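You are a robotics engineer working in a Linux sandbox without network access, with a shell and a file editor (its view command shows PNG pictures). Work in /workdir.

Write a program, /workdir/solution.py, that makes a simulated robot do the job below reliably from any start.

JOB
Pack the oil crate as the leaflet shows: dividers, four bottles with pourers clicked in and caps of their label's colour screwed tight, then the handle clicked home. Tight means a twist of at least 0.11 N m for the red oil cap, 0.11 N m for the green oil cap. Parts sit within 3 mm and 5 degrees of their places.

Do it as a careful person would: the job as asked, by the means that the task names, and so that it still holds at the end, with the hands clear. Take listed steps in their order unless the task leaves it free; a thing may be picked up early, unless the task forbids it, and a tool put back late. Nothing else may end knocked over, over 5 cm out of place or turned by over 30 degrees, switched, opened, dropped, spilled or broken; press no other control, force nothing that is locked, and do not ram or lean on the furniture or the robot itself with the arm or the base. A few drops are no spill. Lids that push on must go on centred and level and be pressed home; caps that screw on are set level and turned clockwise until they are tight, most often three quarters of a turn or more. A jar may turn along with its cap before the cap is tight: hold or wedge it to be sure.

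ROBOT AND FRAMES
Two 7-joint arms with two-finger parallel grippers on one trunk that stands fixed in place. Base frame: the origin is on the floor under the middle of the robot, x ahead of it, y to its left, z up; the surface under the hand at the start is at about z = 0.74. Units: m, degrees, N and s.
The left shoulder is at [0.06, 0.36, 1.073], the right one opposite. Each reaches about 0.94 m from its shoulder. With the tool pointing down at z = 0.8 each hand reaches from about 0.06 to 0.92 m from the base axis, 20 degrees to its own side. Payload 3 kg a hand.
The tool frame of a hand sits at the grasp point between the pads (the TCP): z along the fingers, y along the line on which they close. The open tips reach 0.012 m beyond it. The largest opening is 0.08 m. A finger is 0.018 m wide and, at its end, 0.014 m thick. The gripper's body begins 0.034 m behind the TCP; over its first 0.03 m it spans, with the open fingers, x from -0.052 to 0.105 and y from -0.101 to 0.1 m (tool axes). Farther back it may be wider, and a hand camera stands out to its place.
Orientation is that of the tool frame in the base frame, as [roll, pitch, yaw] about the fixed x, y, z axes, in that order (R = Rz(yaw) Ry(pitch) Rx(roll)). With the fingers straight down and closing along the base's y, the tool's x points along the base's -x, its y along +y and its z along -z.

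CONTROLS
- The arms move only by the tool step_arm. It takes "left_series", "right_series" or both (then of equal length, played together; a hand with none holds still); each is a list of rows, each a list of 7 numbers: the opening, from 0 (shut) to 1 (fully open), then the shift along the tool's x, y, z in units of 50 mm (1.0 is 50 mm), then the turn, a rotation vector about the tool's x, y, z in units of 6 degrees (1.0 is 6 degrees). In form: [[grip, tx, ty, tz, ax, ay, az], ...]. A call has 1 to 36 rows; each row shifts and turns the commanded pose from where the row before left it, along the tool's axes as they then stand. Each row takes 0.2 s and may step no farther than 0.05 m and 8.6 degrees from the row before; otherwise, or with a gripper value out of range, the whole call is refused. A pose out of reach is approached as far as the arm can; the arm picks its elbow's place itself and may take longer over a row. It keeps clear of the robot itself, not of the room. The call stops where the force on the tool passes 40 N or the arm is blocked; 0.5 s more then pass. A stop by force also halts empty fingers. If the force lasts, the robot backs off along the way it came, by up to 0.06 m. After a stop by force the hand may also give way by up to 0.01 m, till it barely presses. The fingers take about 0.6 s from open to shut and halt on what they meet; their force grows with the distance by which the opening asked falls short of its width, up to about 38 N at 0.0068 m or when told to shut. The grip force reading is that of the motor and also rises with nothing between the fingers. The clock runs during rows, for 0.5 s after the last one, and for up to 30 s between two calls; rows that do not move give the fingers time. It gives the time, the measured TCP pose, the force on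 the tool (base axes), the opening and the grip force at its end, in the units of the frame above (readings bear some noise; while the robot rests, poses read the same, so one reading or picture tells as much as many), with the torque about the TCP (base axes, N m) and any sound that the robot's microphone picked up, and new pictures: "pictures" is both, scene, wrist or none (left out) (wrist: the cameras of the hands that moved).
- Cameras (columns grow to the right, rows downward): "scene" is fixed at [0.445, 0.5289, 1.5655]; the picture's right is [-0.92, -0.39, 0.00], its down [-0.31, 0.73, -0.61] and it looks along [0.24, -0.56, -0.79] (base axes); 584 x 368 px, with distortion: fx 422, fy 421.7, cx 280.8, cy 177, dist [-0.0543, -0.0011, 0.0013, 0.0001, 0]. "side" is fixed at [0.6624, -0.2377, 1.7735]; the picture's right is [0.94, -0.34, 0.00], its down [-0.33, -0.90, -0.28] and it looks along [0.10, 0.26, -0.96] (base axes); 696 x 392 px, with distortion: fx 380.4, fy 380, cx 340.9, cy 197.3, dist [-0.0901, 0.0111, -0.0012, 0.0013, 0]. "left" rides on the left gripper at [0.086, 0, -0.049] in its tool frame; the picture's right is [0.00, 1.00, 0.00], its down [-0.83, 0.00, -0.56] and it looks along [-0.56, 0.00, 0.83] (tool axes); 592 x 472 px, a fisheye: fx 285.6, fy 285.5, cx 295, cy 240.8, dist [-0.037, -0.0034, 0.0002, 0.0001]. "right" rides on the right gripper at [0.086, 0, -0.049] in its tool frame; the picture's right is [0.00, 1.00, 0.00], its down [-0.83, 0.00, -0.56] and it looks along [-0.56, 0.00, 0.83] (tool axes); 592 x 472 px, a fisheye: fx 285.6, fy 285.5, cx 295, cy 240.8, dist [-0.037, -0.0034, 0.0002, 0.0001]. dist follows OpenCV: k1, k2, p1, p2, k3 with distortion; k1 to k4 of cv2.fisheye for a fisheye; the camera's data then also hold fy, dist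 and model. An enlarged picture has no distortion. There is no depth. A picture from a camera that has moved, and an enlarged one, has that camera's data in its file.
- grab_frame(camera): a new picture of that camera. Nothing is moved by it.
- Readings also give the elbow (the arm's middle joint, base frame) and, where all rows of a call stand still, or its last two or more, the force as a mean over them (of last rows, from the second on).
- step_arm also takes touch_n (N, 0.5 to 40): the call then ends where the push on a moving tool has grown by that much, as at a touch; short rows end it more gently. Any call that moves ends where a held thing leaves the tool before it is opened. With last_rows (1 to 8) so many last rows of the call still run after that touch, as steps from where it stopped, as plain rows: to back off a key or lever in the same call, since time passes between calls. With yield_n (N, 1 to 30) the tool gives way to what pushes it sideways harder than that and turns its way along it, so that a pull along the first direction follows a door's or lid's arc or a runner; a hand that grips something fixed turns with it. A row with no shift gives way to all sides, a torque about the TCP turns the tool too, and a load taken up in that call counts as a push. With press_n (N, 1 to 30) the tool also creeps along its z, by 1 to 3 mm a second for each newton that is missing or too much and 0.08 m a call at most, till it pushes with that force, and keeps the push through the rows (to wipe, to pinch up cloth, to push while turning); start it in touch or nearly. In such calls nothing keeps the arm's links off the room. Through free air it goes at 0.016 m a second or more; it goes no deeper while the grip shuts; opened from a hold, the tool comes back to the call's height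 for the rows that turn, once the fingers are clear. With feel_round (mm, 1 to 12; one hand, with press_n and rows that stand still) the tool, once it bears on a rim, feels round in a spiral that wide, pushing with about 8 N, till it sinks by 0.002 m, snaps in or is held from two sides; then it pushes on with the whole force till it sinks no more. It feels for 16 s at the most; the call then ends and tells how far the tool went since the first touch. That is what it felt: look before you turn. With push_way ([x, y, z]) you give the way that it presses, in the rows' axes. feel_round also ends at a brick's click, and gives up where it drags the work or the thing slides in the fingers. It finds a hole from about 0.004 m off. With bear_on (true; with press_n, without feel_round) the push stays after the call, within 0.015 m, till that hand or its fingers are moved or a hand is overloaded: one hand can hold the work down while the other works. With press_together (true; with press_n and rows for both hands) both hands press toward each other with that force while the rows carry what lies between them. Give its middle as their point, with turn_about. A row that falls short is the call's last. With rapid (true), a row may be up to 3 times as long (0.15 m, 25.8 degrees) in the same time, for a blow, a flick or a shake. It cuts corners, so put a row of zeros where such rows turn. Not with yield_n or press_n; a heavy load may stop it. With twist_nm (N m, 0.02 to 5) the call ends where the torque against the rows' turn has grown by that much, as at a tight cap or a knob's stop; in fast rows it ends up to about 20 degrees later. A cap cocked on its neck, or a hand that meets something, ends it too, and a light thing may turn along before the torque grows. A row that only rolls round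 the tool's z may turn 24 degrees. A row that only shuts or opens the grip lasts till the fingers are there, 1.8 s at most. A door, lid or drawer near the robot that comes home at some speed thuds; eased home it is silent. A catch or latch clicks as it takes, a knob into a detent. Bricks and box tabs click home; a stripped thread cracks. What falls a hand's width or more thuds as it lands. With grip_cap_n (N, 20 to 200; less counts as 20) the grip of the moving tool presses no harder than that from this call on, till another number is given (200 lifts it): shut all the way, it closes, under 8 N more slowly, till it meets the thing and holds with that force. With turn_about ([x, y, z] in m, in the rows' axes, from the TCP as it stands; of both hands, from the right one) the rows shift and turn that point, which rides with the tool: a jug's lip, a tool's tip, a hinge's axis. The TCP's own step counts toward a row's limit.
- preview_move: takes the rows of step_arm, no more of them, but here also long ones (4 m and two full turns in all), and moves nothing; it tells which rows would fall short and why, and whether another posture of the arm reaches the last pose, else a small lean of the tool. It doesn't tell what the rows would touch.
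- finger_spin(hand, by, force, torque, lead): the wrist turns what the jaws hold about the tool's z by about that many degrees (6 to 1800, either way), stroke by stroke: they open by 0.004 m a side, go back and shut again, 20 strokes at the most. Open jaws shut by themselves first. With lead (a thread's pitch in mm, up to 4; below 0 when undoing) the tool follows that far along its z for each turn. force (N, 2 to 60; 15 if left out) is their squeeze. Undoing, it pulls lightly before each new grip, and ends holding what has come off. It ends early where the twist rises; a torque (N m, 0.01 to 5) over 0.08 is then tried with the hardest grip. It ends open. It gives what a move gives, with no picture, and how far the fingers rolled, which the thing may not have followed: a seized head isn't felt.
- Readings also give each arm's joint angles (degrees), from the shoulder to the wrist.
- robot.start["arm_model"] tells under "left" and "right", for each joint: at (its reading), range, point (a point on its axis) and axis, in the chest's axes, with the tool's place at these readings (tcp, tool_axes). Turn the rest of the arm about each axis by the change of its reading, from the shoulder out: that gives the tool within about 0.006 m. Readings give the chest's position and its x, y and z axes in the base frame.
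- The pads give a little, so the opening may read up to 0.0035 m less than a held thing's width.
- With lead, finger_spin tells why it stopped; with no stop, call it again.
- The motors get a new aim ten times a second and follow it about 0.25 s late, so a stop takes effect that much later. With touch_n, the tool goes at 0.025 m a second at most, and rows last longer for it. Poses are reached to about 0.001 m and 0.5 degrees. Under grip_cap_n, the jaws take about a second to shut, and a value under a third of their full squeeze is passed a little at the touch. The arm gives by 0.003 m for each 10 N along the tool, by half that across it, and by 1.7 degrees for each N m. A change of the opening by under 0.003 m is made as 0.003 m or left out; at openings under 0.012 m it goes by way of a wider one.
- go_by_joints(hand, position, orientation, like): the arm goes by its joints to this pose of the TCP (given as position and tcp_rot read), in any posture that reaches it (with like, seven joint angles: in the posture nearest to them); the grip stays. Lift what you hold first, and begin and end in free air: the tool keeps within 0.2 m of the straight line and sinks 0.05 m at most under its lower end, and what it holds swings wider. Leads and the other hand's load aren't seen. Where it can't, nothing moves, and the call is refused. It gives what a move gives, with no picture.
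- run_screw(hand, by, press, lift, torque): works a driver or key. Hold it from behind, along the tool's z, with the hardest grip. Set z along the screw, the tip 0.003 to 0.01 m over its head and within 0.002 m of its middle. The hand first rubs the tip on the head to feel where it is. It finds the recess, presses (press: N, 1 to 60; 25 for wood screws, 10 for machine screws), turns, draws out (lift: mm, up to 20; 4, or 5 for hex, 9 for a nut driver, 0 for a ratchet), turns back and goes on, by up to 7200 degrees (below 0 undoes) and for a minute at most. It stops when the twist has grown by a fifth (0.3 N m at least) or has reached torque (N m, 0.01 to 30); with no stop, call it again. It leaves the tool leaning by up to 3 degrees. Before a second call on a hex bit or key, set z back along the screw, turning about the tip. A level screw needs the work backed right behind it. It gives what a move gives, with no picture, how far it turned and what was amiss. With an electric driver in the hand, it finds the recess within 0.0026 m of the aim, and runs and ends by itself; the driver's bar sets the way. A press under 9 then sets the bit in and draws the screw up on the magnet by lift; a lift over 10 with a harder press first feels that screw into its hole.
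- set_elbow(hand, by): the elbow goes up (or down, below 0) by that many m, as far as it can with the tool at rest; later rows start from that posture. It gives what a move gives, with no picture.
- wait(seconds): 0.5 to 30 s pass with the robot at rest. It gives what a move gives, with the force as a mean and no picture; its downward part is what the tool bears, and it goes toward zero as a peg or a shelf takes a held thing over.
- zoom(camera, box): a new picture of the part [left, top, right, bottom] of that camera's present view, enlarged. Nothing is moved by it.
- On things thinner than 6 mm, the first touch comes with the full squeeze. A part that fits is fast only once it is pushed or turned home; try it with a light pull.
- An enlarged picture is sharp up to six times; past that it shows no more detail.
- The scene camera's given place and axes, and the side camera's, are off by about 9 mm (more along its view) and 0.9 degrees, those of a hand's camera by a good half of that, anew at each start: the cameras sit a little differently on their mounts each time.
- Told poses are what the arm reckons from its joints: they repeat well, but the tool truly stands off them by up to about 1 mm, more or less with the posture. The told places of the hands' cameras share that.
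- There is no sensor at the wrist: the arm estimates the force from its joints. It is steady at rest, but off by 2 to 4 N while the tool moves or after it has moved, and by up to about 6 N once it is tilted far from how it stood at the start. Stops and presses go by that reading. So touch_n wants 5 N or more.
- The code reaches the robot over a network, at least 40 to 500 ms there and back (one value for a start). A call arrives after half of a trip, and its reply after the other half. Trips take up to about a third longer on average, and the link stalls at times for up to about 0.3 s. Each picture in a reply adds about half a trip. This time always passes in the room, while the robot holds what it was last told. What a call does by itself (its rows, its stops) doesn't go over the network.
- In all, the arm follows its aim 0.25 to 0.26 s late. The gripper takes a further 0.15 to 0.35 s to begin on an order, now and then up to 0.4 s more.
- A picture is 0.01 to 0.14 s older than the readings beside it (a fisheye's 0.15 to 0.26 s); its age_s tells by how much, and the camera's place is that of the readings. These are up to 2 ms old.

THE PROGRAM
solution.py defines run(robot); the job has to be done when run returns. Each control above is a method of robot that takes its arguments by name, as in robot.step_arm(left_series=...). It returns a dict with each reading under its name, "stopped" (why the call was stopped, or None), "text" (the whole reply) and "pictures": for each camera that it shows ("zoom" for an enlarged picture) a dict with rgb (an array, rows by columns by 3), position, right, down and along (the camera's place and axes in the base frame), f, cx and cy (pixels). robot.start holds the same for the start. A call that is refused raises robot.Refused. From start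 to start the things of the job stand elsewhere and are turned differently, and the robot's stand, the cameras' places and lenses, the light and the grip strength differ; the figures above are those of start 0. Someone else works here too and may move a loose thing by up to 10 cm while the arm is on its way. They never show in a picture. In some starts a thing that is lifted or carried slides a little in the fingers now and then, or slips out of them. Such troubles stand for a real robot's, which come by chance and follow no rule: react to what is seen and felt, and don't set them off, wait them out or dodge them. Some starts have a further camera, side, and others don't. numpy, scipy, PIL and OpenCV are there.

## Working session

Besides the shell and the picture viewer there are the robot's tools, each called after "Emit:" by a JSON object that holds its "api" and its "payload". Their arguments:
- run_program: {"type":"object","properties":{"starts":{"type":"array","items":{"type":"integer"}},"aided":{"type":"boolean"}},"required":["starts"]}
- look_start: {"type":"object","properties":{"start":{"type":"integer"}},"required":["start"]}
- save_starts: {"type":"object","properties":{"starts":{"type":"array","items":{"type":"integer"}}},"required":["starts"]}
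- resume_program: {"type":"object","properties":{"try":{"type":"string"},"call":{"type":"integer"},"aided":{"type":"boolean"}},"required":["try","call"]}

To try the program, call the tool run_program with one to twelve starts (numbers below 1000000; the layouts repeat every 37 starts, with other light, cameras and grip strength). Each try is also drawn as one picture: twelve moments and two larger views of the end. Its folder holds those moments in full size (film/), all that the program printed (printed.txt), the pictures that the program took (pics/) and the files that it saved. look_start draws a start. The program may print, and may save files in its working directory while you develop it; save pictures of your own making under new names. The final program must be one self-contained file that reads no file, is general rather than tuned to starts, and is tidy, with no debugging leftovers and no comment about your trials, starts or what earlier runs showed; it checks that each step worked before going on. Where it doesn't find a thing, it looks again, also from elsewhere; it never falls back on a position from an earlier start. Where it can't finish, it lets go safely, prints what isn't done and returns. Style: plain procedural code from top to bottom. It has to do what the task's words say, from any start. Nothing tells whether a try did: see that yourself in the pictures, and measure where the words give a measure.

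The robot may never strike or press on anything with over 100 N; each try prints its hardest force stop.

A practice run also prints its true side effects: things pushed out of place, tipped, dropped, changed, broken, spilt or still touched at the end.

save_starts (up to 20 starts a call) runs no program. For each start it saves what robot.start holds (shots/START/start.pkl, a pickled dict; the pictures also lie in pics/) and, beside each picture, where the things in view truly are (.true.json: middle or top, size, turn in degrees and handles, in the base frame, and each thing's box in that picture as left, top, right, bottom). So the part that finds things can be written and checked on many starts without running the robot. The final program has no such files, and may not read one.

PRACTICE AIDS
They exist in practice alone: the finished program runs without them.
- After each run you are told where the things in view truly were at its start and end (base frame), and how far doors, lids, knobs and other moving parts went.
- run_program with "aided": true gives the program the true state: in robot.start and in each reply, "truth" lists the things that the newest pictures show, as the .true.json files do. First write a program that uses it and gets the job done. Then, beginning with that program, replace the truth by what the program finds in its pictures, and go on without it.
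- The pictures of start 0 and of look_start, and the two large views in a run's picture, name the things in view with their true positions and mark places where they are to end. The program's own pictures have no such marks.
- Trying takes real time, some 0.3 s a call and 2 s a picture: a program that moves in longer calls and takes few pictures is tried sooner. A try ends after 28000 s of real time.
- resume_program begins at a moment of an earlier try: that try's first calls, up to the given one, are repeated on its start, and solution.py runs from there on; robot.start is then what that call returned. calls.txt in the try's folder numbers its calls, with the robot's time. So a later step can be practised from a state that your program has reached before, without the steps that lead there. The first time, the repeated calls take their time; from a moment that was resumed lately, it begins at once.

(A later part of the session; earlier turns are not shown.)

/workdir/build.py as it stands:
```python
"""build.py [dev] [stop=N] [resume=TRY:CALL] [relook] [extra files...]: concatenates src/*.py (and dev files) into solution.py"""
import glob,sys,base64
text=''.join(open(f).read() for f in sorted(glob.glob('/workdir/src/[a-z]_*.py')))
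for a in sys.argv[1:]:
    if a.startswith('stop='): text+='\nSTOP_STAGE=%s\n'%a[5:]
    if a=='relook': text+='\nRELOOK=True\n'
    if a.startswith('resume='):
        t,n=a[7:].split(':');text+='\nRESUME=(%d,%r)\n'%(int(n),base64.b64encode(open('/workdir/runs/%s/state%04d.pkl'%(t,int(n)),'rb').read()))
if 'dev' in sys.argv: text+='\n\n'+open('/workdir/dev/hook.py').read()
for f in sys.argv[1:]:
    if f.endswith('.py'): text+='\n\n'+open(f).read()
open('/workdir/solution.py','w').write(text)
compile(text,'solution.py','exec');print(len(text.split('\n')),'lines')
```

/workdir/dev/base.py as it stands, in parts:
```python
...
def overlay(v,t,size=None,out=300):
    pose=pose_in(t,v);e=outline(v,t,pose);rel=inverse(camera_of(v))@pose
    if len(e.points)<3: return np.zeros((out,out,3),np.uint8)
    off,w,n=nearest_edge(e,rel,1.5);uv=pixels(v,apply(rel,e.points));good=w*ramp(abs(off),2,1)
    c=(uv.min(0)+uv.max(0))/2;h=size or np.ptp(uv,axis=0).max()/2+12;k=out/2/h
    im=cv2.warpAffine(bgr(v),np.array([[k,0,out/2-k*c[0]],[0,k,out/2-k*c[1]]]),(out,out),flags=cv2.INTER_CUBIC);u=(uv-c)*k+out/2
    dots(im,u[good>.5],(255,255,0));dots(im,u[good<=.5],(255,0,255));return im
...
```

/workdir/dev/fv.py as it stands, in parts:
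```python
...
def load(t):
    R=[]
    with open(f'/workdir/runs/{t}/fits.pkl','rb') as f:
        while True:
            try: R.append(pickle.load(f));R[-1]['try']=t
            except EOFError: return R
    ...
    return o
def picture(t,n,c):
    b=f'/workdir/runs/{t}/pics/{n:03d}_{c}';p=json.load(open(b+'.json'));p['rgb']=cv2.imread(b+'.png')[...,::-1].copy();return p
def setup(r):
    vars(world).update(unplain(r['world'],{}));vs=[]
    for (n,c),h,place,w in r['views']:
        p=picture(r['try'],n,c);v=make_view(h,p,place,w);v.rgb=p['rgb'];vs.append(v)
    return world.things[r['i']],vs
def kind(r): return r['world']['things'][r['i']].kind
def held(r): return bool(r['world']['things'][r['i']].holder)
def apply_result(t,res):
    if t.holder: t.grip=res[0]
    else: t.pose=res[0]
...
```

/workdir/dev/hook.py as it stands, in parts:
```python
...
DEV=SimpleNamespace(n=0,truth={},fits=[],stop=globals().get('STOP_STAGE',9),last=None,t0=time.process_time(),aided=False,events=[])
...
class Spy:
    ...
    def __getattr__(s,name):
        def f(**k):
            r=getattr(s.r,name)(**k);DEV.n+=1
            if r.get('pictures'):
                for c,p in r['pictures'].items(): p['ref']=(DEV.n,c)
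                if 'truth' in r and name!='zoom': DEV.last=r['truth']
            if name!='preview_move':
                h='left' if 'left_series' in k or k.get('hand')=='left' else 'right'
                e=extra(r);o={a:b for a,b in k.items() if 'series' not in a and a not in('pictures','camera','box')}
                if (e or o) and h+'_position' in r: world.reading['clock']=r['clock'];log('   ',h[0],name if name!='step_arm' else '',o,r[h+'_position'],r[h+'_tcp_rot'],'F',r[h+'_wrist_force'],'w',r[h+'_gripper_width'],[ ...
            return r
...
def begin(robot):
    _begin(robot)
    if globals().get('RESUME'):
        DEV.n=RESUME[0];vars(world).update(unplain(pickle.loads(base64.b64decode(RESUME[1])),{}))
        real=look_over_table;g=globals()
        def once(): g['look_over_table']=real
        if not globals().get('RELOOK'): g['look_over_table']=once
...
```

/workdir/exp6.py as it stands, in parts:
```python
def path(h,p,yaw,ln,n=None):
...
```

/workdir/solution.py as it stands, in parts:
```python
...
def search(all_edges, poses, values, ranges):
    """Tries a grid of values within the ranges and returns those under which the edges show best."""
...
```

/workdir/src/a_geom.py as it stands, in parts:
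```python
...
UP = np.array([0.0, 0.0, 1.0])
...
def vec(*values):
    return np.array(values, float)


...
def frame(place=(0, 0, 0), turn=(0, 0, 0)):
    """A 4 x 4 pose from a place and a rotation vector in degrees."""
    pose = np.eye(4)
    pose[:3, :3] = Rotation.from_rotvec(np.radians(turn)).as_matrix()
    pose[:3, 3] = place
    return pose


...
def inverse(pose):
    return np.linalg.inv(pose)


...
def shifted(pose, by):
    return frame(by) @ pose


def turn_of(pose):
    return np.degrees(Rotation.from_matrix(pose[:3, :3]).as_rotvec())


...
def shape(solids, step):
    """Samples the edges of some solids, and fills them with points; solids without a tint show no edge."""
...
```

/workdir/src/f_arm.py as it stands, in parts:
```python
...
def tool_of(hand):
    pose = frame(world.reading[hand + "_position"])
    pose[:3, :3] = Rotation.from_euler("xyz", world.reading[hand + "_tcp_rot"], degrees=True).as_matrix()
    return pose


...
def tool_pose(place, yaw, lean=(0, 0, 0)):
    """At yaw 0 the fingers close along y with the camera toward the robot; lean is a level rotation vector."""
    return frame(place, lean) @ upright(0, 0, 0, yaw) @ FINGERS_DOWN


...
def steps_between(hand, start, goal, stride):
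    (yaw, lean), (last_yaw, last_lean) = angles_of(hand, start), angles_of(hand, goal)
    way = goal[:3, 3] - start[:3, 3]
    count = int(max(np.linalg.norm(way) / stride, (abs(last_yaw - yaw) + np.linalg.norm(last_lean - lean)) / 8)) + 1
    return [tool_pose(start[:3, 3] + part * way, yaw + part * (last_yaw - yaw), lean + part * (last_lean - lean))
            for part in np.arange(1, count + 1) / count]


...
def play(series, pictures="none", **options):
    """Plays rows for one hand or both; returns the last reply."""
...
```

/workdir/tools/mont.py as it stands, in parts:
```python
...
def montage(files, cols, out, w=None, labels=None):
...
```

```bash
cd /workdir && cut -d' ' -f3- runs/022_start4/log.txt | grep -v "^    " | cut -c1-130
```

```text
STATE stage 0 cpu 0
TAKE left divider [0.695, 0.301, 0.792] yaw -90 lean 0 -> seat [0.624, 0.058, 0.795] yaw -56 lean 0 cost 0.9
  locate divider True q 0.85 n 156 moved [-0.4  0.1 -0. ] err [-0.4  0.2 -0. ] yaw -0.2 tilt 0.0/0
  width 0.0046
  grip divider True q 0.72 n 250 change [-0.4  0.   0. ] [-0.1 -0.  -0.2] err [ 0.3 -0.  -0.4] yaw 0.1 tilt 0.2/0
  locate crate True q 0.86 n 317 moved [-0.1  0.6 -0.6] err [-0.3  0.9 -0.6] yaw -0.0 tilt 0.0/0
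CASE (2.5, 0, 0)
 step [-0.54 -0.24 -1.35  0.12  0.26  0.02] F [-1.22  0.39 -0.01] T [-0.11  0.06 -0.06]
 step [-0.55 -0.24 -0.15  0.12  0.26  0.02] F [-0.72  0.72 -0.01] T [-0.03  0.01  0.01]
 step [-0.6  -0.16  0.15  0.12  0.36  0.02] F [-1.32  0.55 -1.61] T [-0.02  0.12  0.01]
 step [-0.6  -0.16  0.25  0.12  0.46  0.02] F [-1.23  0.6  -2.71] T [ 0.    0.16 -0.  ]
 step [-0.74 -0.13  0.35  0.12  0.56 -0.08] F [-0.95  0.4  -4.91] T [-0.01  0.25 -0.  ]
 step [-1.18 -0.19  0.35  0.12  0.66 -0.08] F [-0.64  0.33 -6.71] T [0.   0.34 0.01]
 step [-1.52 -0.05  0.55  0.12  0.76 -0.08] F [-0.41  0.58 -8.61] T [ 0.04  0.41 -0.  ]
 step [-1.71 -0.3   0.75  0.02  0.66  0.02] F [ -1.57   1.25 -10.12] T [ 0.04  0.47 -0.  ]
tilt 1
  grip divider True q 0.69 n 248 change [-1.8  0.  -0. ] [-0.   0.  -0.2] err [ 1.2 -1.7  0.2] yaw 0.2 tilt 0.3/1
  locate crate True q 0.87 n 315 moved [ 0.1 -0.5  0.3] err [-0.2  0.4 -0.3] yaw -0.1 tilt 0.0/0
CASE (0, 1.8, 0)
 step [-0.64  0.36 -1.7   0.09  0.26  0.15] F [ 0.02 -0.22  2.  ] T [-0.03  0.08 -0.04]
 step [-0.55  0.42 -0.7   0.09  0.26  0.25] F [0.16 0.48 1.6 ] T [-0.03  0.05  0.01]
 step [-0.39  0.17  0.01  0.09  0.26  0.15] F [0.83 0.91 1.  ] T [ 0.01 -0.04 -0.03]
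 step [-0.22  0.28  0.31  0.09  0.06  0.25] F [ 1.06  0.93 -0.8 ] T [ 0.02 -0.1  -0.01]
 step [-0.67  0.23  0.71  0.09  0.46  0.25] F [ 0.08  0.27 -2.6 ] T [-0.12  0.2  -0.  ]
 step [-0.75  0.17  0.71  0.09  0.46  0.25] F [ 0.64  0.15 -3.7 ] T [-0.12  0.23 -0.01]
 step [-0.83  0.12  0.81 -0.01  0.56  0.15] F [ 1.14 -0.02 -5.49] T [-0.11  0.29 -0.01]
 step [-1.03  0.23  0.9  -0.01  0.66  0.15] F [ 1.56 -0.24 -7.38] T [-0.11  0.36 -0.02]
tilt 2
  grip divider True q 0.67 n 248 change [0. 0. 0.] [ 0.   0.1 -0. ] err [ 0.7 -2.6 -0.8] yaw 0.8 tilt 0.3/1
  locate crate True q 0.87 n 310 moved [ 0.  -0.5 -0.2] err [-0.1 -0.1 -0.5] yaw -0.1 tilt 0.0/0
CASE (-2.2, 0, 0)
 step [-0.51  0.14 -2.01 -0.1   0.02 -0.33] F [-0.25  0.55  1.1 ] T [ 0.02 -0.03  0.08]
 step [-0.45  0.06 -1.   -0.1   0.02 -0.33] F [-0.33 -0.22  1.6 ] T [ 0.03 -0.04  0.06]
 step [-0.34  0.26 -0.01 -0.1   0.02 -0.33] F [-0.22 -0.03  0.8 ] T [ 0.04 -0.09  0.05]
 step [-0.26  0.31  1.09 -0.1   0.02 -0.33] F [-0.86  0.02  1.6 ] T [0.01 0.03 0.07]
 step [-0.62  0.32  2.29 -0.1   0.02 -0.33] F [-0.55 -0.25  1.7 ] T [-0.01  0.09  0.06]
 step [-0.31  0.4   2.99 -0.1   0.02 -0.33] F [ 0.25 -0.55  1.8 ] T [-0.1  -0.03  0.01]
 step [-0.45  0.43  4.19 -0.1   0.02 -0.33] F [ 0.03 -0.94  1.7 ] T [-0.12 -0.05  0.05]
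 step [-0.39  0.35  5.29 -0.1   0.02 -0.33] F [-0.36 -0.72  1.5 ] T [-0.1  -0.03  0.05]
tilt 1
  grip divider True q 0.70 n 248 change [-0. -0.  0.] [0.  0.1 0. ] err [ 1.4 -2.1 -0.3] yaw 0.2 tilt 0.1/1
  locate crate True q 0.87 n 317 moved [0.1 0.2 0.3] err [-0.   0.1 -0.2] yaw -0.1 tilt 0.0/0
VERDICT 16 ['divider OUT', 'divider OUT', 'red bottle OUT', 'red bottle OUT', 'green bottle OUT', 'green bottle OUT', 'pourer OUT'
```

```bash
cd /workdir/dev && cat > /tmp/b.py <<'E'
import sys;sys.path.insert(0,'/workdir/dev')
from fv import *
import fv
R=[r for r in load('022_start4') if held(r)][:2]
ims=[]
for r in R:
    t,vs=setup(r);apply_result(t,r['result']);ims.append(overlay(vs[-1],t,None,700))
montage(ims,2,'/workdir/view/a.png')
E
python /tmp/b.py
```

```text
Traceback (most recent call last):
  File "/tmp/b.py", line 7, in <module>
    t,vs=setup(r);apply_result(t,r['result']);ims.append(overlay(vs[-1],t,None,700))
         ~~~~~^^^
  File "/workdir/dev/fv.py", line 22, in setup
    p=picture(r['try'],n,c);v=make_view(h,p,place,w);v.rgb=p['rgb'];vs.append(v)
  File "/workdir/dev/fv.py", line 18, in picture
    b=f'/workdir/runs/{t}/pics/{n:03d}_{c}';p=json.load(open(b+'.json'));p['rgb']=cv2.imread(b+'.png')[...,::-1].copy();return p
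                                                        ~~~~^^^^^^^^^^^
FileNotFoundError: [Errno 2] No such file or directory: '/workdir/runs/022_start4/pics/027_left.json'
```

View /workdir/view/a.png

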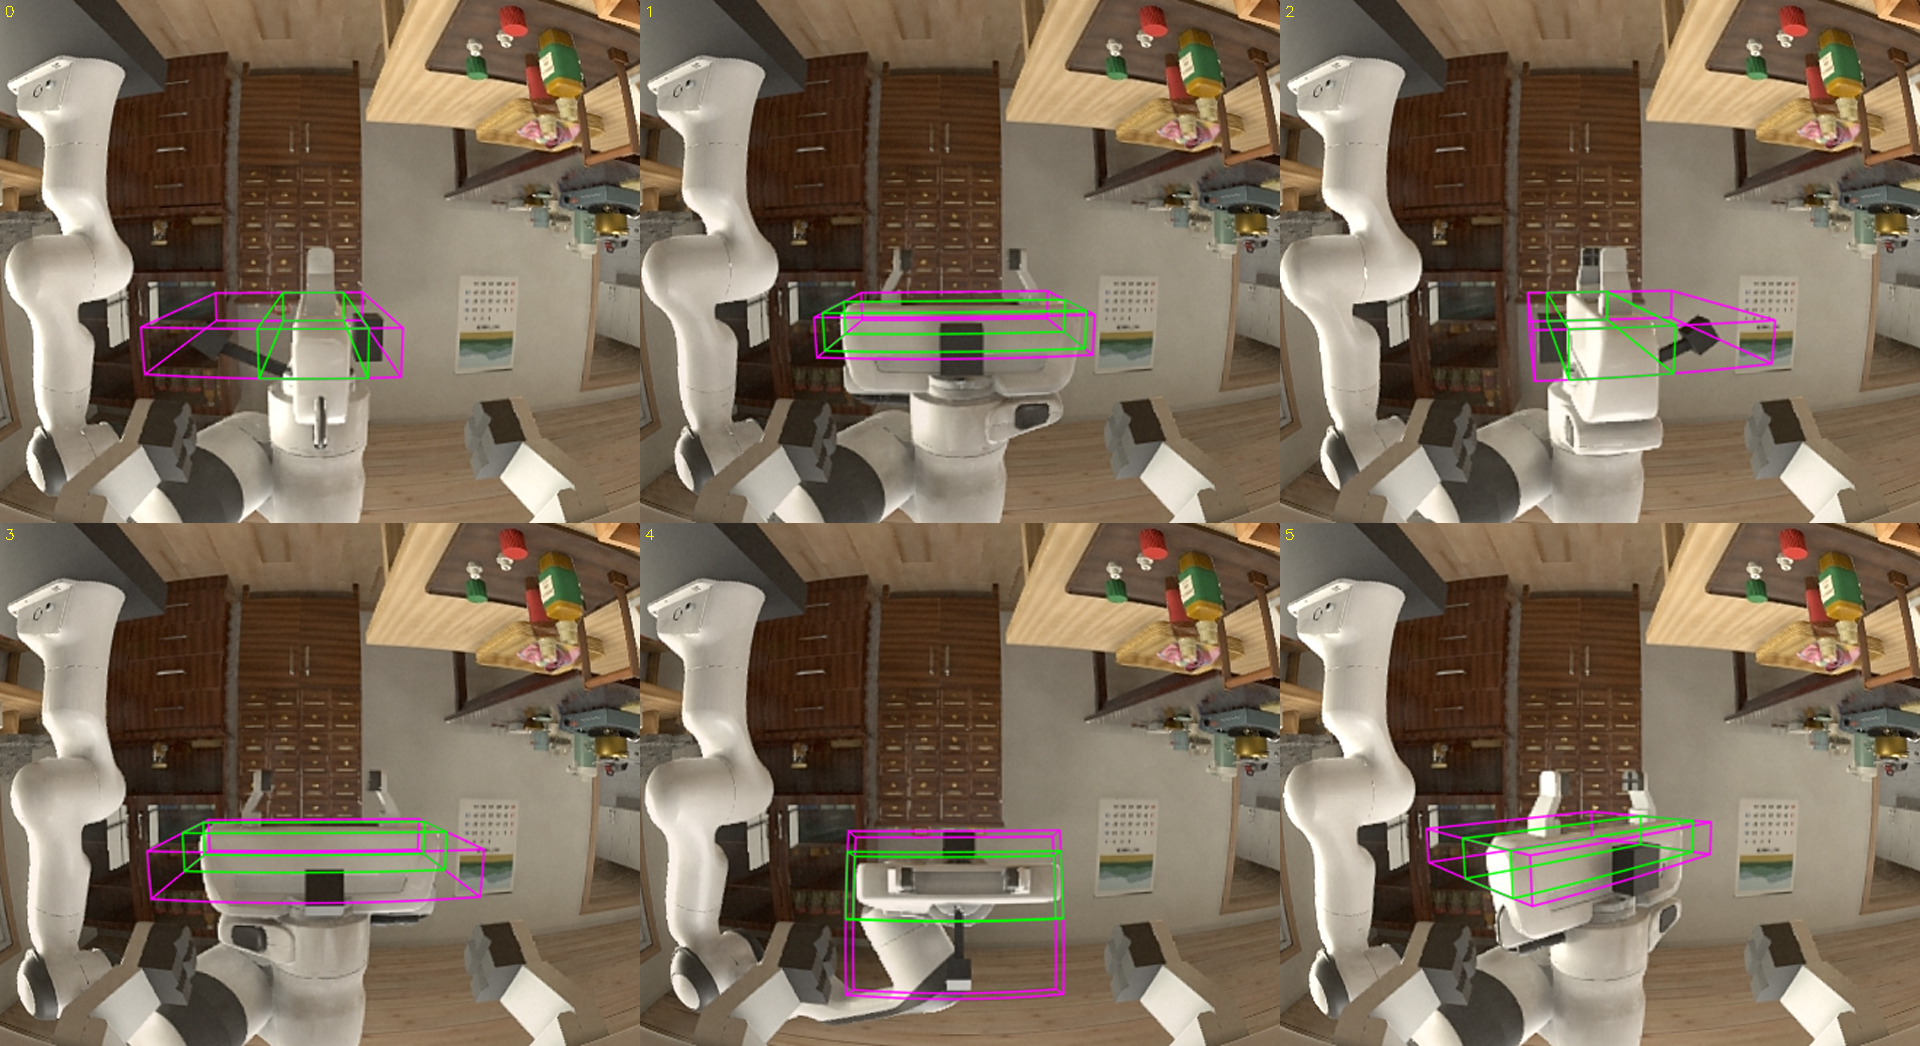

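```bash
cd /workdir && ls runs/022_start4/pics | head -5; python - <<'E'
s=open('/workdir/dev/fv.py').read()
s=s.replace("""    b=f'/workdir/runs/{t}/pics/{n:03d}_{c}';""","""    import re;m=re.search(r'^RESUME=\\((\\d+),',open(f'/workdir/runs/{t}/solution.py').read(),re.M);n-=int(m.group(1)) if m else 0
    b=f'/workdir/runs/{t}/pics/{n:03d}_{c}';""")
open('/workdir/dev/fv.py','w').write(s)
E
python /tmp/b.py
```

```text
028_left.json
028_left.png
029_left.json
029_left.png
038_left.jsonTraceback (most recent call last):
  File "/tmp/b.py", line 7, in <module>
    t,vs=setup(r);apply_result(t,r['result']);ims.append(overlay(vs[-1],t,None,700))
         ~~~~~^^^
  File "/workdir/dev/fv.py", line 23, in setup
    p=picture(r['try'],n,c);v=make_view(h,p,place,w);v.rgb=p['rgb'];vs.append(v)
  File "/workdir/dev/fv.py", line 19, in picture
    b=f'/workdir/runs/{t}/pics/{n:03d}_{c}';p=json.load(open(b+'.json'));p['rgb']=cv2.imread(b+'.png')[...,::-1].copy();return p
                                                        ~~~~^^^^^^^^^^^
FileNotFoundError: [Errno 2] No such file or directory: '/workdir/runs/022_start4/pics/008_left.json'
```

```bash
cd /workdir && ls runs/022_start4/pics | tr '\n' ' '; echo; head -30 runs/022_start4/calls.txt | cut -c1-100 | tail -14; python - <<'E'
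import sys;sys.path.insert(0,'/workdir/dev')
from fv import *
for r in load('022_start4'): print(r['n'],kind(r),[v[0] for v in r['views']])
for r in load('017_start4')[:6]: print(r['n'],kind(r),[v[0] for v in r['views']])
E
ls runs/017_start4/pics | head -60 | grep png | tr '\n' ' '
```

```text
028_left.json 028_left.png 029_left.json 029_left.png 038_left.json 038_left.png 039_zoom.json 039_zoom.png 053_left.json 053_left.png 055_left.json 055_left.png 056_zoom.json 056_zoom.png 069_left.json 069_left.png 072_left.json 072_left.png 073_zoom.json 073_zoom.png 086_left.json 086_left.png 088_left.json 088_left.png 089_zoom.json 089_zoom.png 090_scene.json 090_scene.png 091_side.json 091_side.png 092_left.json 092_left.png 093_right.json 093_right.png 
17 78.1 s step_arm
18 79.6 s step_arm
19 80.8 s step_arm
20 84.2 s step_arm
21 85.8 s step_arm
22 86.9 s step_arm
23 88.0 s step_arm
24 90.6 s step_arm
25 92.0 s step_arm
26 93.3 s step_arm
27 96.5 s step_arm
28 97.0 s zoom
29 98.8 s step_arm
30 99.9 s step_arm
20 divider [(20, 'left')]
28 divider [(27, 'left'), (28, 'zoom')]
28 crate [(27, 'left')]
42 divider [(41, 'left'), (42, 'zoom')]
42 crate [(41, 'left')]
56 divider [(55, 'left'), (56, 'zoom')]
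56 crate [(55, 'left')]
70 divider [(69, 'left'), (70, 'zoom')]
70 crate [(69, 'left')]
9 red bottle [(9, 'left')]
14 red bottle [(14, 'left')]
19 red bottle [(19, 'left')]
20 divider [(20, 'left')]
28 divider [(27, 'left'), (28, 'zoom')]
28 crate [(27, 'left')]
000_left.png 000_right.png 000_scene.png 000_side.png 003_left.png 003_right.png 005_left.png 005_right.png 006_left.png 006_right.png 008_left.png 008_right.png 009_left.png 009_right.png 013_left.png 020_left.png 026_left.png 028_left.png 037_left.png 038_zoom.png 053_left.png 054_left.png 063_left.png 064_zoom.png 073_left.png 074_left.png 083_left.png 084_zoom.png 085_left.png 086_zoom.png 
```

```bash
cd /workdir && python - <<'E'
s=open('/workdir/dev/hook.py').read()
s=s.replace("p['ref']=(DEV.n,c)","p['ref']=(int(p['rgb'][::7,::7].astype(int).sum()),c)")
open('/workdir/dev/hook.py','w').write(s)
s=open('/workdir/dev/fv.py').read()
a=s.index("def picture");b=s.index("def setup")
s=s[:a]+'''INDEX={}
def picture(t,n,c):
    if (t,c) not in INDEX:
        INDEX[t,c]={int(cv2.imread(f)[::7,::7].astype(int).sum()):f[:-4] for f in glob.glob(f'/workdir/runs/{t}/pics/*_{c}.png')}
    b=INDEX[t,c].get(n) or f'/workdir/runs/{t}/pics/{n:03d}_{c}';p=json.load(open(b+'.json'));p['rgb']=cv2.imread(b+'.png')[...,::-1].copy();return p
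'''+s[b:]
open('/workdir/dev/fv.py','w').write(s)
E
cat > /tmp/b.py <<'E'
import sys;sys.path.insert(0,'/workdir/dev')
from fv import *
import fv
R=[r for r in load('022_start4') if held(r)][:2]
ims=[]
for r,ns in zip(R,[(38,39),(55,56)]):
    r['views']=[((n,v[0][1]),)+tuple(v[1:]) for n,v in zip(ns,r['views'])]
    t,vs=setup(r);apply_result(t,r['result']);ims.append(overlay(vs[-1],t,None,700))
montage(ims,2,'/workdir/view/a.png')
E
python /tmp/b.py
```

```text
(no output)
```

View /workdir/view/a.png

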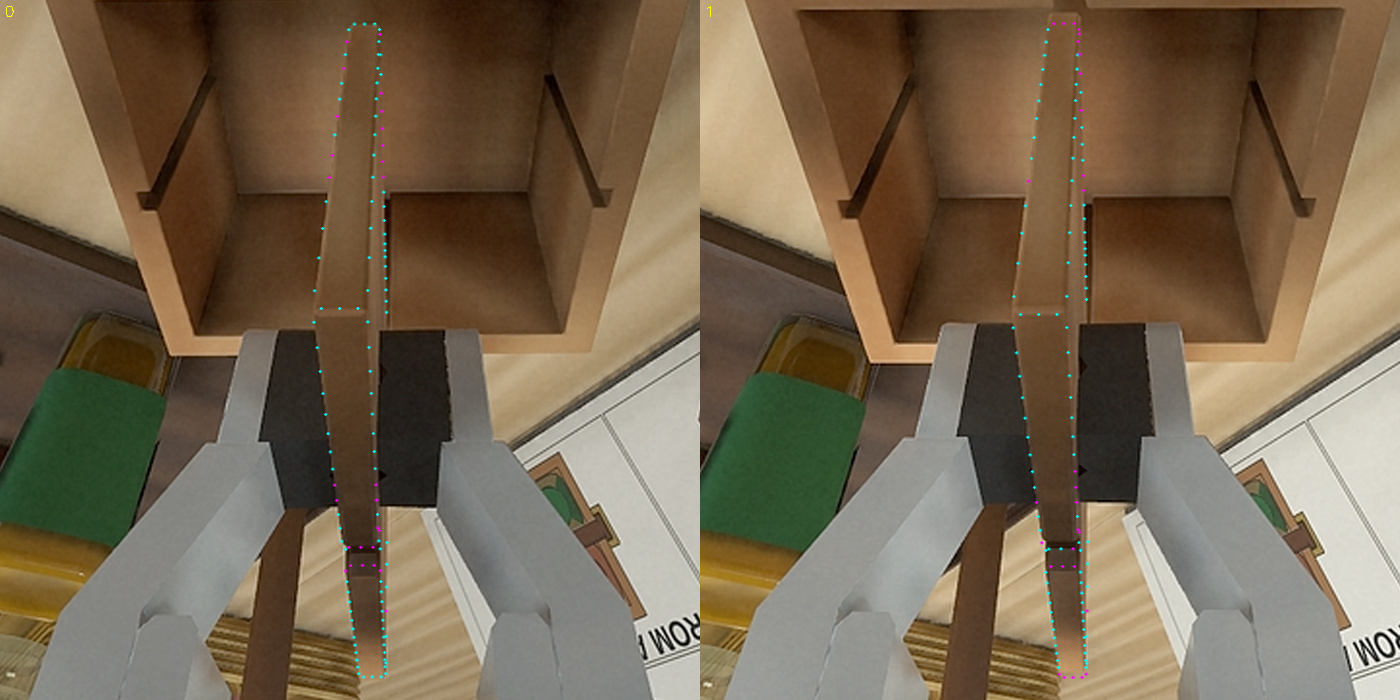

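```bash
cd /workdir && ls runs/0{03,04,05,06,07,08,09,10}_*/pics/*zoom.png | wc -l; python - <<'E'
import glob,cv2,sys
sys.path.insert(0,'tools');from mont import montage
F=sorted(glob.glob('runs/00[3-7]_*/pics/*zoom.png'))
print(len(F));montage(F[:48],8,'view/a.png',200,[f[5:8]+f[-13:-9] for f in F[:48]])
E
```

```text
50
34ls: cannot access 'runs/006_*/pics/*zoom.png': No such file or directory
ls: cannot access 'runs/007_*/pics/*zoom.png': No such file or directory
ls: cannot access 'runs/008_*/pics/*zoom.png': No such file or directory
```

View /workdir/view/a.png

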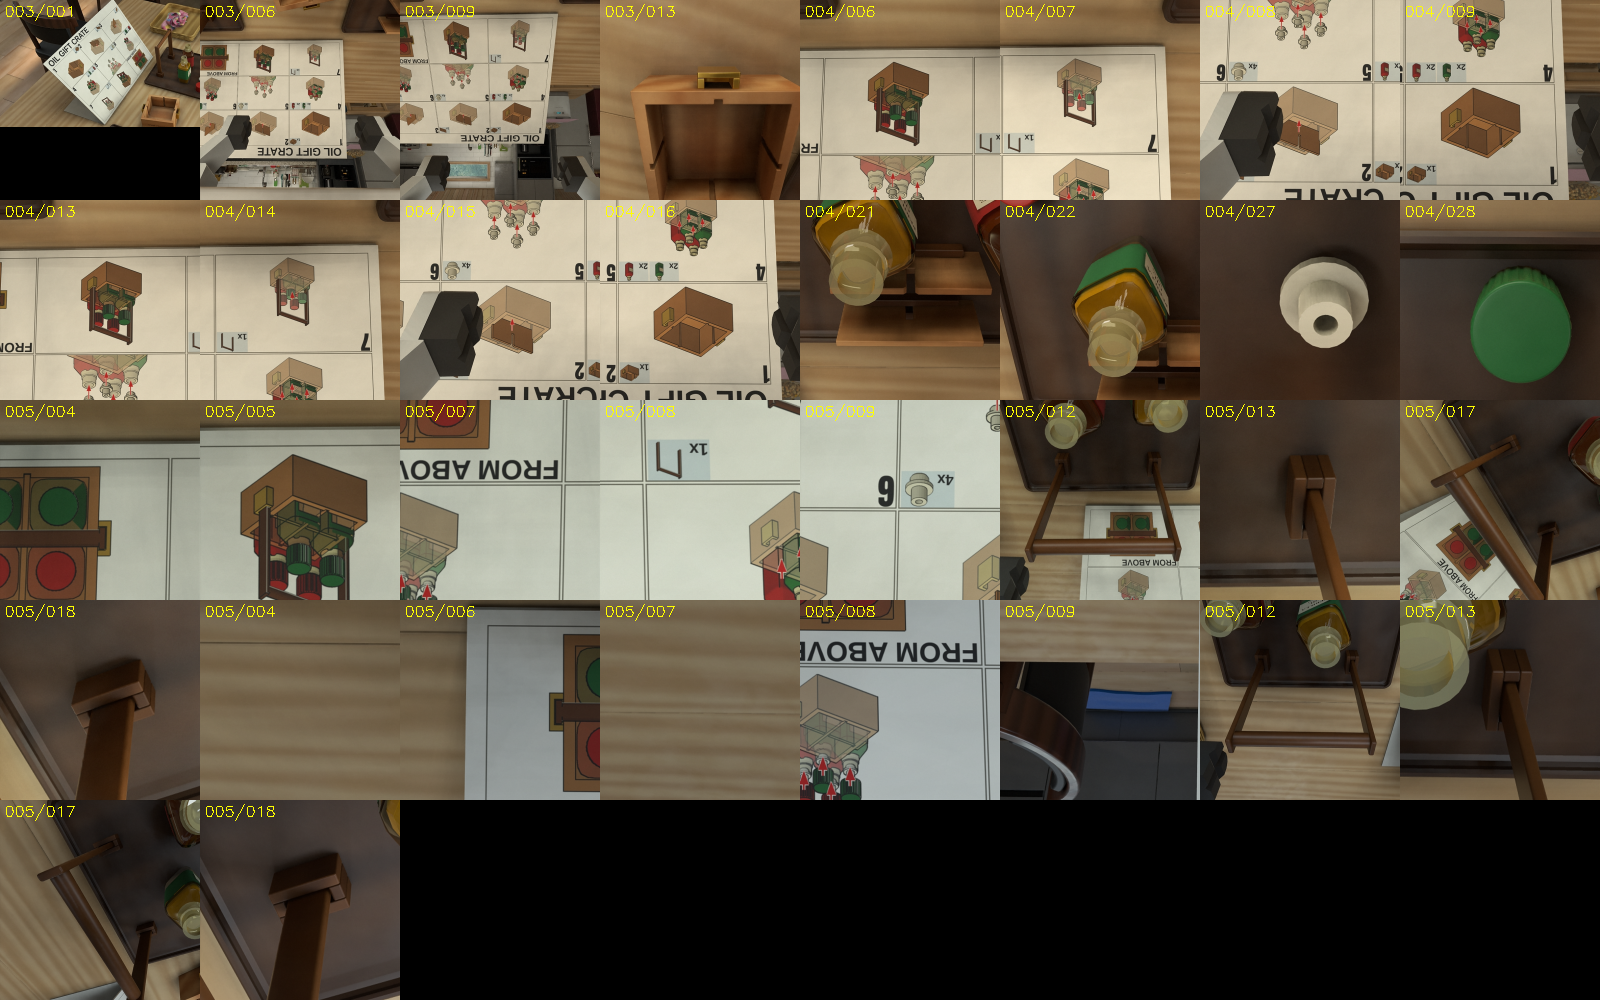

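```bash
cd /workdir && python - <<'E'
import cv2,numpy as np
a=cv2.imread('runs/004_start0/pics/021_zoom.png');print(a.shape)
b=cv2.imread('runs/022_start4/pics/039_zoom.png');print(b.shape)
g=lambda i:(255*(i/255.)**.6).astype(np.uint8)
h,w=a.shape[:2];a=cv2.resize(g(a[int(h*.25):int(h*.8),int(w*.15):]),(900,582),interpolation=cv2.INTER_CUBIC)
h,w=b.shape[:2];b=cv2.resize(g(b[int(h*.7):,int(w*.42):int(w*.62)]),(388,582),interpolation=cv2.INTER_CUBIC)
cv2.imwrite('view/a.png',np.hstack([a,b]))
E
```

```text
(592, 592, 3)
(592, 592, 3)
```

View /workdir/view/a.png

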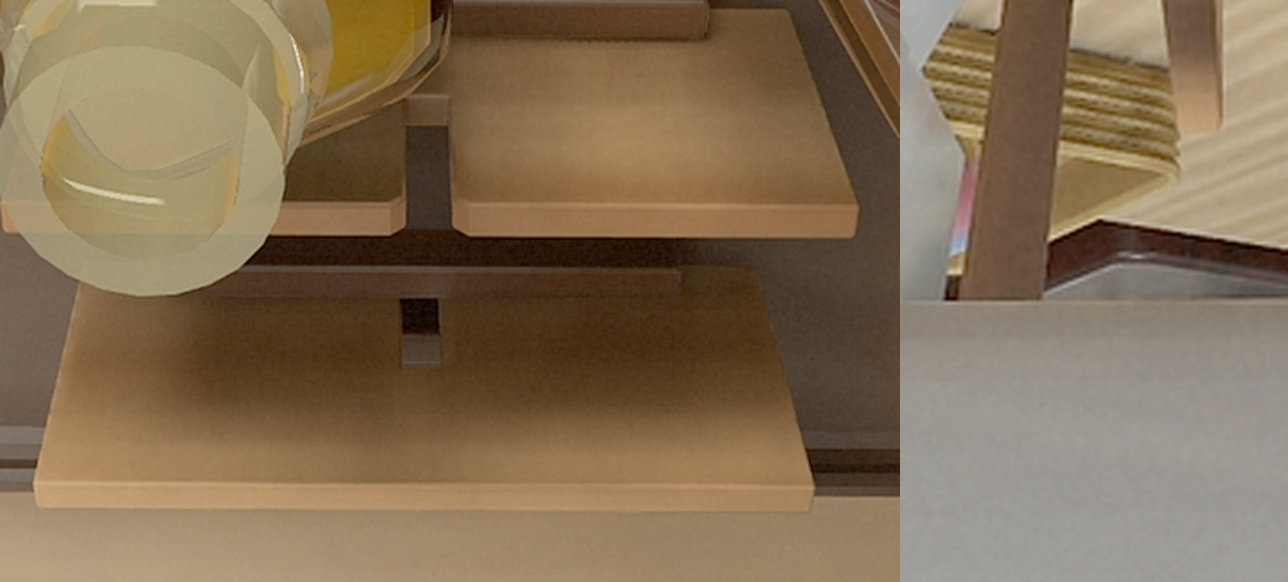

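```bash
cd /workdir && cat > dev/x4.py <<'E'
def run(robot):
    begin(robot);rng=np.random.default_rng(1);hand='left';C=[tool_of(hand)]
    def go(q):
        rows=[];last=C[0]
        for pose in steps_between(hand,last,q,.04):
            st=inverse(last)@pose;rows.append([1.,*map(float,st[:3,3]/.05),*map(float,turn_of(st)/6)]);last=pose
        play({hand:rows});C[0]=q;m=inverse(q)@tool_of(hand);return np.r_[m[:3,3]*1e3,turn_of(m)]
    for k in range(8):
        g=tool_pose(vec(.62,.08,.95)+rng.normal(0,.002,3),-60+rng.normal(0,1),rng.normal(0,.5,3)*(1,1,0))
        out=[go(shifted(g,dz*UP)@frame(turn=(0,p,0))) for dz,p in ((.009,1.5*(k>3)),(.004,0),(0,0))]
        print(*[' '.join('%5.2f'%x for x in o) for o in out],sep=' | ')
E
python build.py dev/x4.py
```

```text
1480 lines
```

Emit:
{"api": "run_program", "payload": {"starts": [4]}}

```text
start 4: the program ran to its end; ended at 28 s after 24 calls; force stops 0; side effects: none; picture: runs/023_start4/film.png
truly, at the start (base frame, m): oil gift crate middle [0.633, 0.044, 0.773], turned 124.0 degrees; slotted divider middle [0.695, 0.285, 0.773], turned -90.0 degrees; slotted divider middle [0.74, 0.285, 0.773], turned -90.0 degrees; sesame oil bottle middle [0.646, 0.31, 0.809], turned 94.0 degrees; sesame oil bottle middle [0.603, -0.271, 0.809], turned -91.0 degrees; perilla oil bottle middle [0.588, 0.21, 0.809], turned -28.0 degrees; perilla oil bottle middle [0.618, -0.14, 0.809], turned 92.0 degrees; oil pourer middle [0.539, 0.432, 0.751], turned -157.0 degrees; red oil cap middle [0.516, 0.223, 0.76], turned -102.0 degrees; oil pourer middle [0.533, -0.247, 0.756], turned -91.0 degrees; red oil cap middle [0.511, -0.177, 0.76], turned -134.0 degrees; oil pourer middle [0.452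, 0.236, 0.751], turned 53.0 degrees; green oil cap middle [0.505, 0.33, 0.76], turned 169.0 degrees; oil pourer middle [0.564, -0.181, 0.756], turned 153.0 degrees; green oil cap middle [0.472, -0.363, 0.755], turned -43.0 degrees; crate handle middle [0.714, -0.224, 0.825], turned -91.0 degrees
truly, at the end (base frame, m): oil gift crate middle [0.633, 0.044, 0.773], turned 124.0 degrees; slotted divider middle [0.695, 0.285, 0.773], turned -90.0 degrees; slotted divider middle [0.74, 0.285, 0.773], turned -90.0 degrees; sesame oil bottle middle [0.646, 0.31, 0.809], turned 94.0 degrees; sesame oil bottle middle [0.603, -0.271, 0.809], turned -91.0 degrees; perilla oil bottle middle [0.588, 0.21, 0.809], turned -28.0 degrees; perilla oil bottle middle [0.618, -0.14, 0.809], turned 92.0 degrees; oil pourer middle [0.539, 0.432, 0.751], turned -157.0 degrees; red oil cap middle [0.516, 0.223, 0.76], turned -102.0 degrees; oil pourer middle [0.533, -0.247, 0.756], turned -91.0 degrees; red oil cap middle [0.511, -0.177, 0.76], turned -134.0 degrees; oil pourer middle [0.452, 0.236, 0.751], turned 53.0 degrees; green oil cap middle [0.505, 0.33, 0.76], turned 169.0 degrees; oil pourer middle [0.564, -0.181, 0.756], turned 153.0 degrees; green oil cap middle [0.472, -0.363, 0.755], turned -43.0 degrees; crate handle middle [0.714, -0.224, 0.825], turned -91.0 degrees
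 0.58  0.32 -0.73  0.02  0.30 -0.10 |  0.22 -0.90 -0.24  0.02  0.30 -0.10 |  0.03 -0.77 -0.34  0.02  0.30 -0.10
 0.74 -0.34 -0.11 -0.04  0.05 -0.17 |  0.69 -0.25 -0.11 -0.04  0.15 -0.07 |  0.65 -0.39  0.39 -0.04  0.15 -0.17
 0.57 -0.18  0.28  0.12  0.10 -0.09 |  0.25 -0.24 -0.62  0.12  0.00 -0.09 |  0.22 -0.38  0.18  0.12  0.10 -0.09
 0.32 -0.34  0.71 -0.06 -0.12 -0.21 |  0.34 -0.22 -0.39 -0.06 -0.12 -0.11 |  0.30 -0.12  0.11 -0.06 -0.12 -0.11
 0.68 -0.09  0.56  0.02  0.07 -0.04 |  0.48 -0.12 -0.66  0.11  0.17  0.08 |  0.26 -0.12 -0.26  0.11  0.17  0.08
-0.01  0.08 -0.30 -0.14 -0.04 -0.02 |  0.11  0.27 -0.09  0.16 -0.04 -0.03 |  0.08  0.12  0.50  0.16  0.06 -0.03
 0.81  0.17 -0.08 -0.07  0.01 -0.10 |  0.23  0.19 -0.50  0.13  0.01 -0.10 |  0.45  0.20  0.10  0.13  0.01 -0.10
 0.54 -0.23  0.48 -0.11 -0.01  0.02 |  0.44  0.16 -0.14  0.09  0.09  0.03 |  0.21 -0.44  0.07  0.09  0.09  0.03
```

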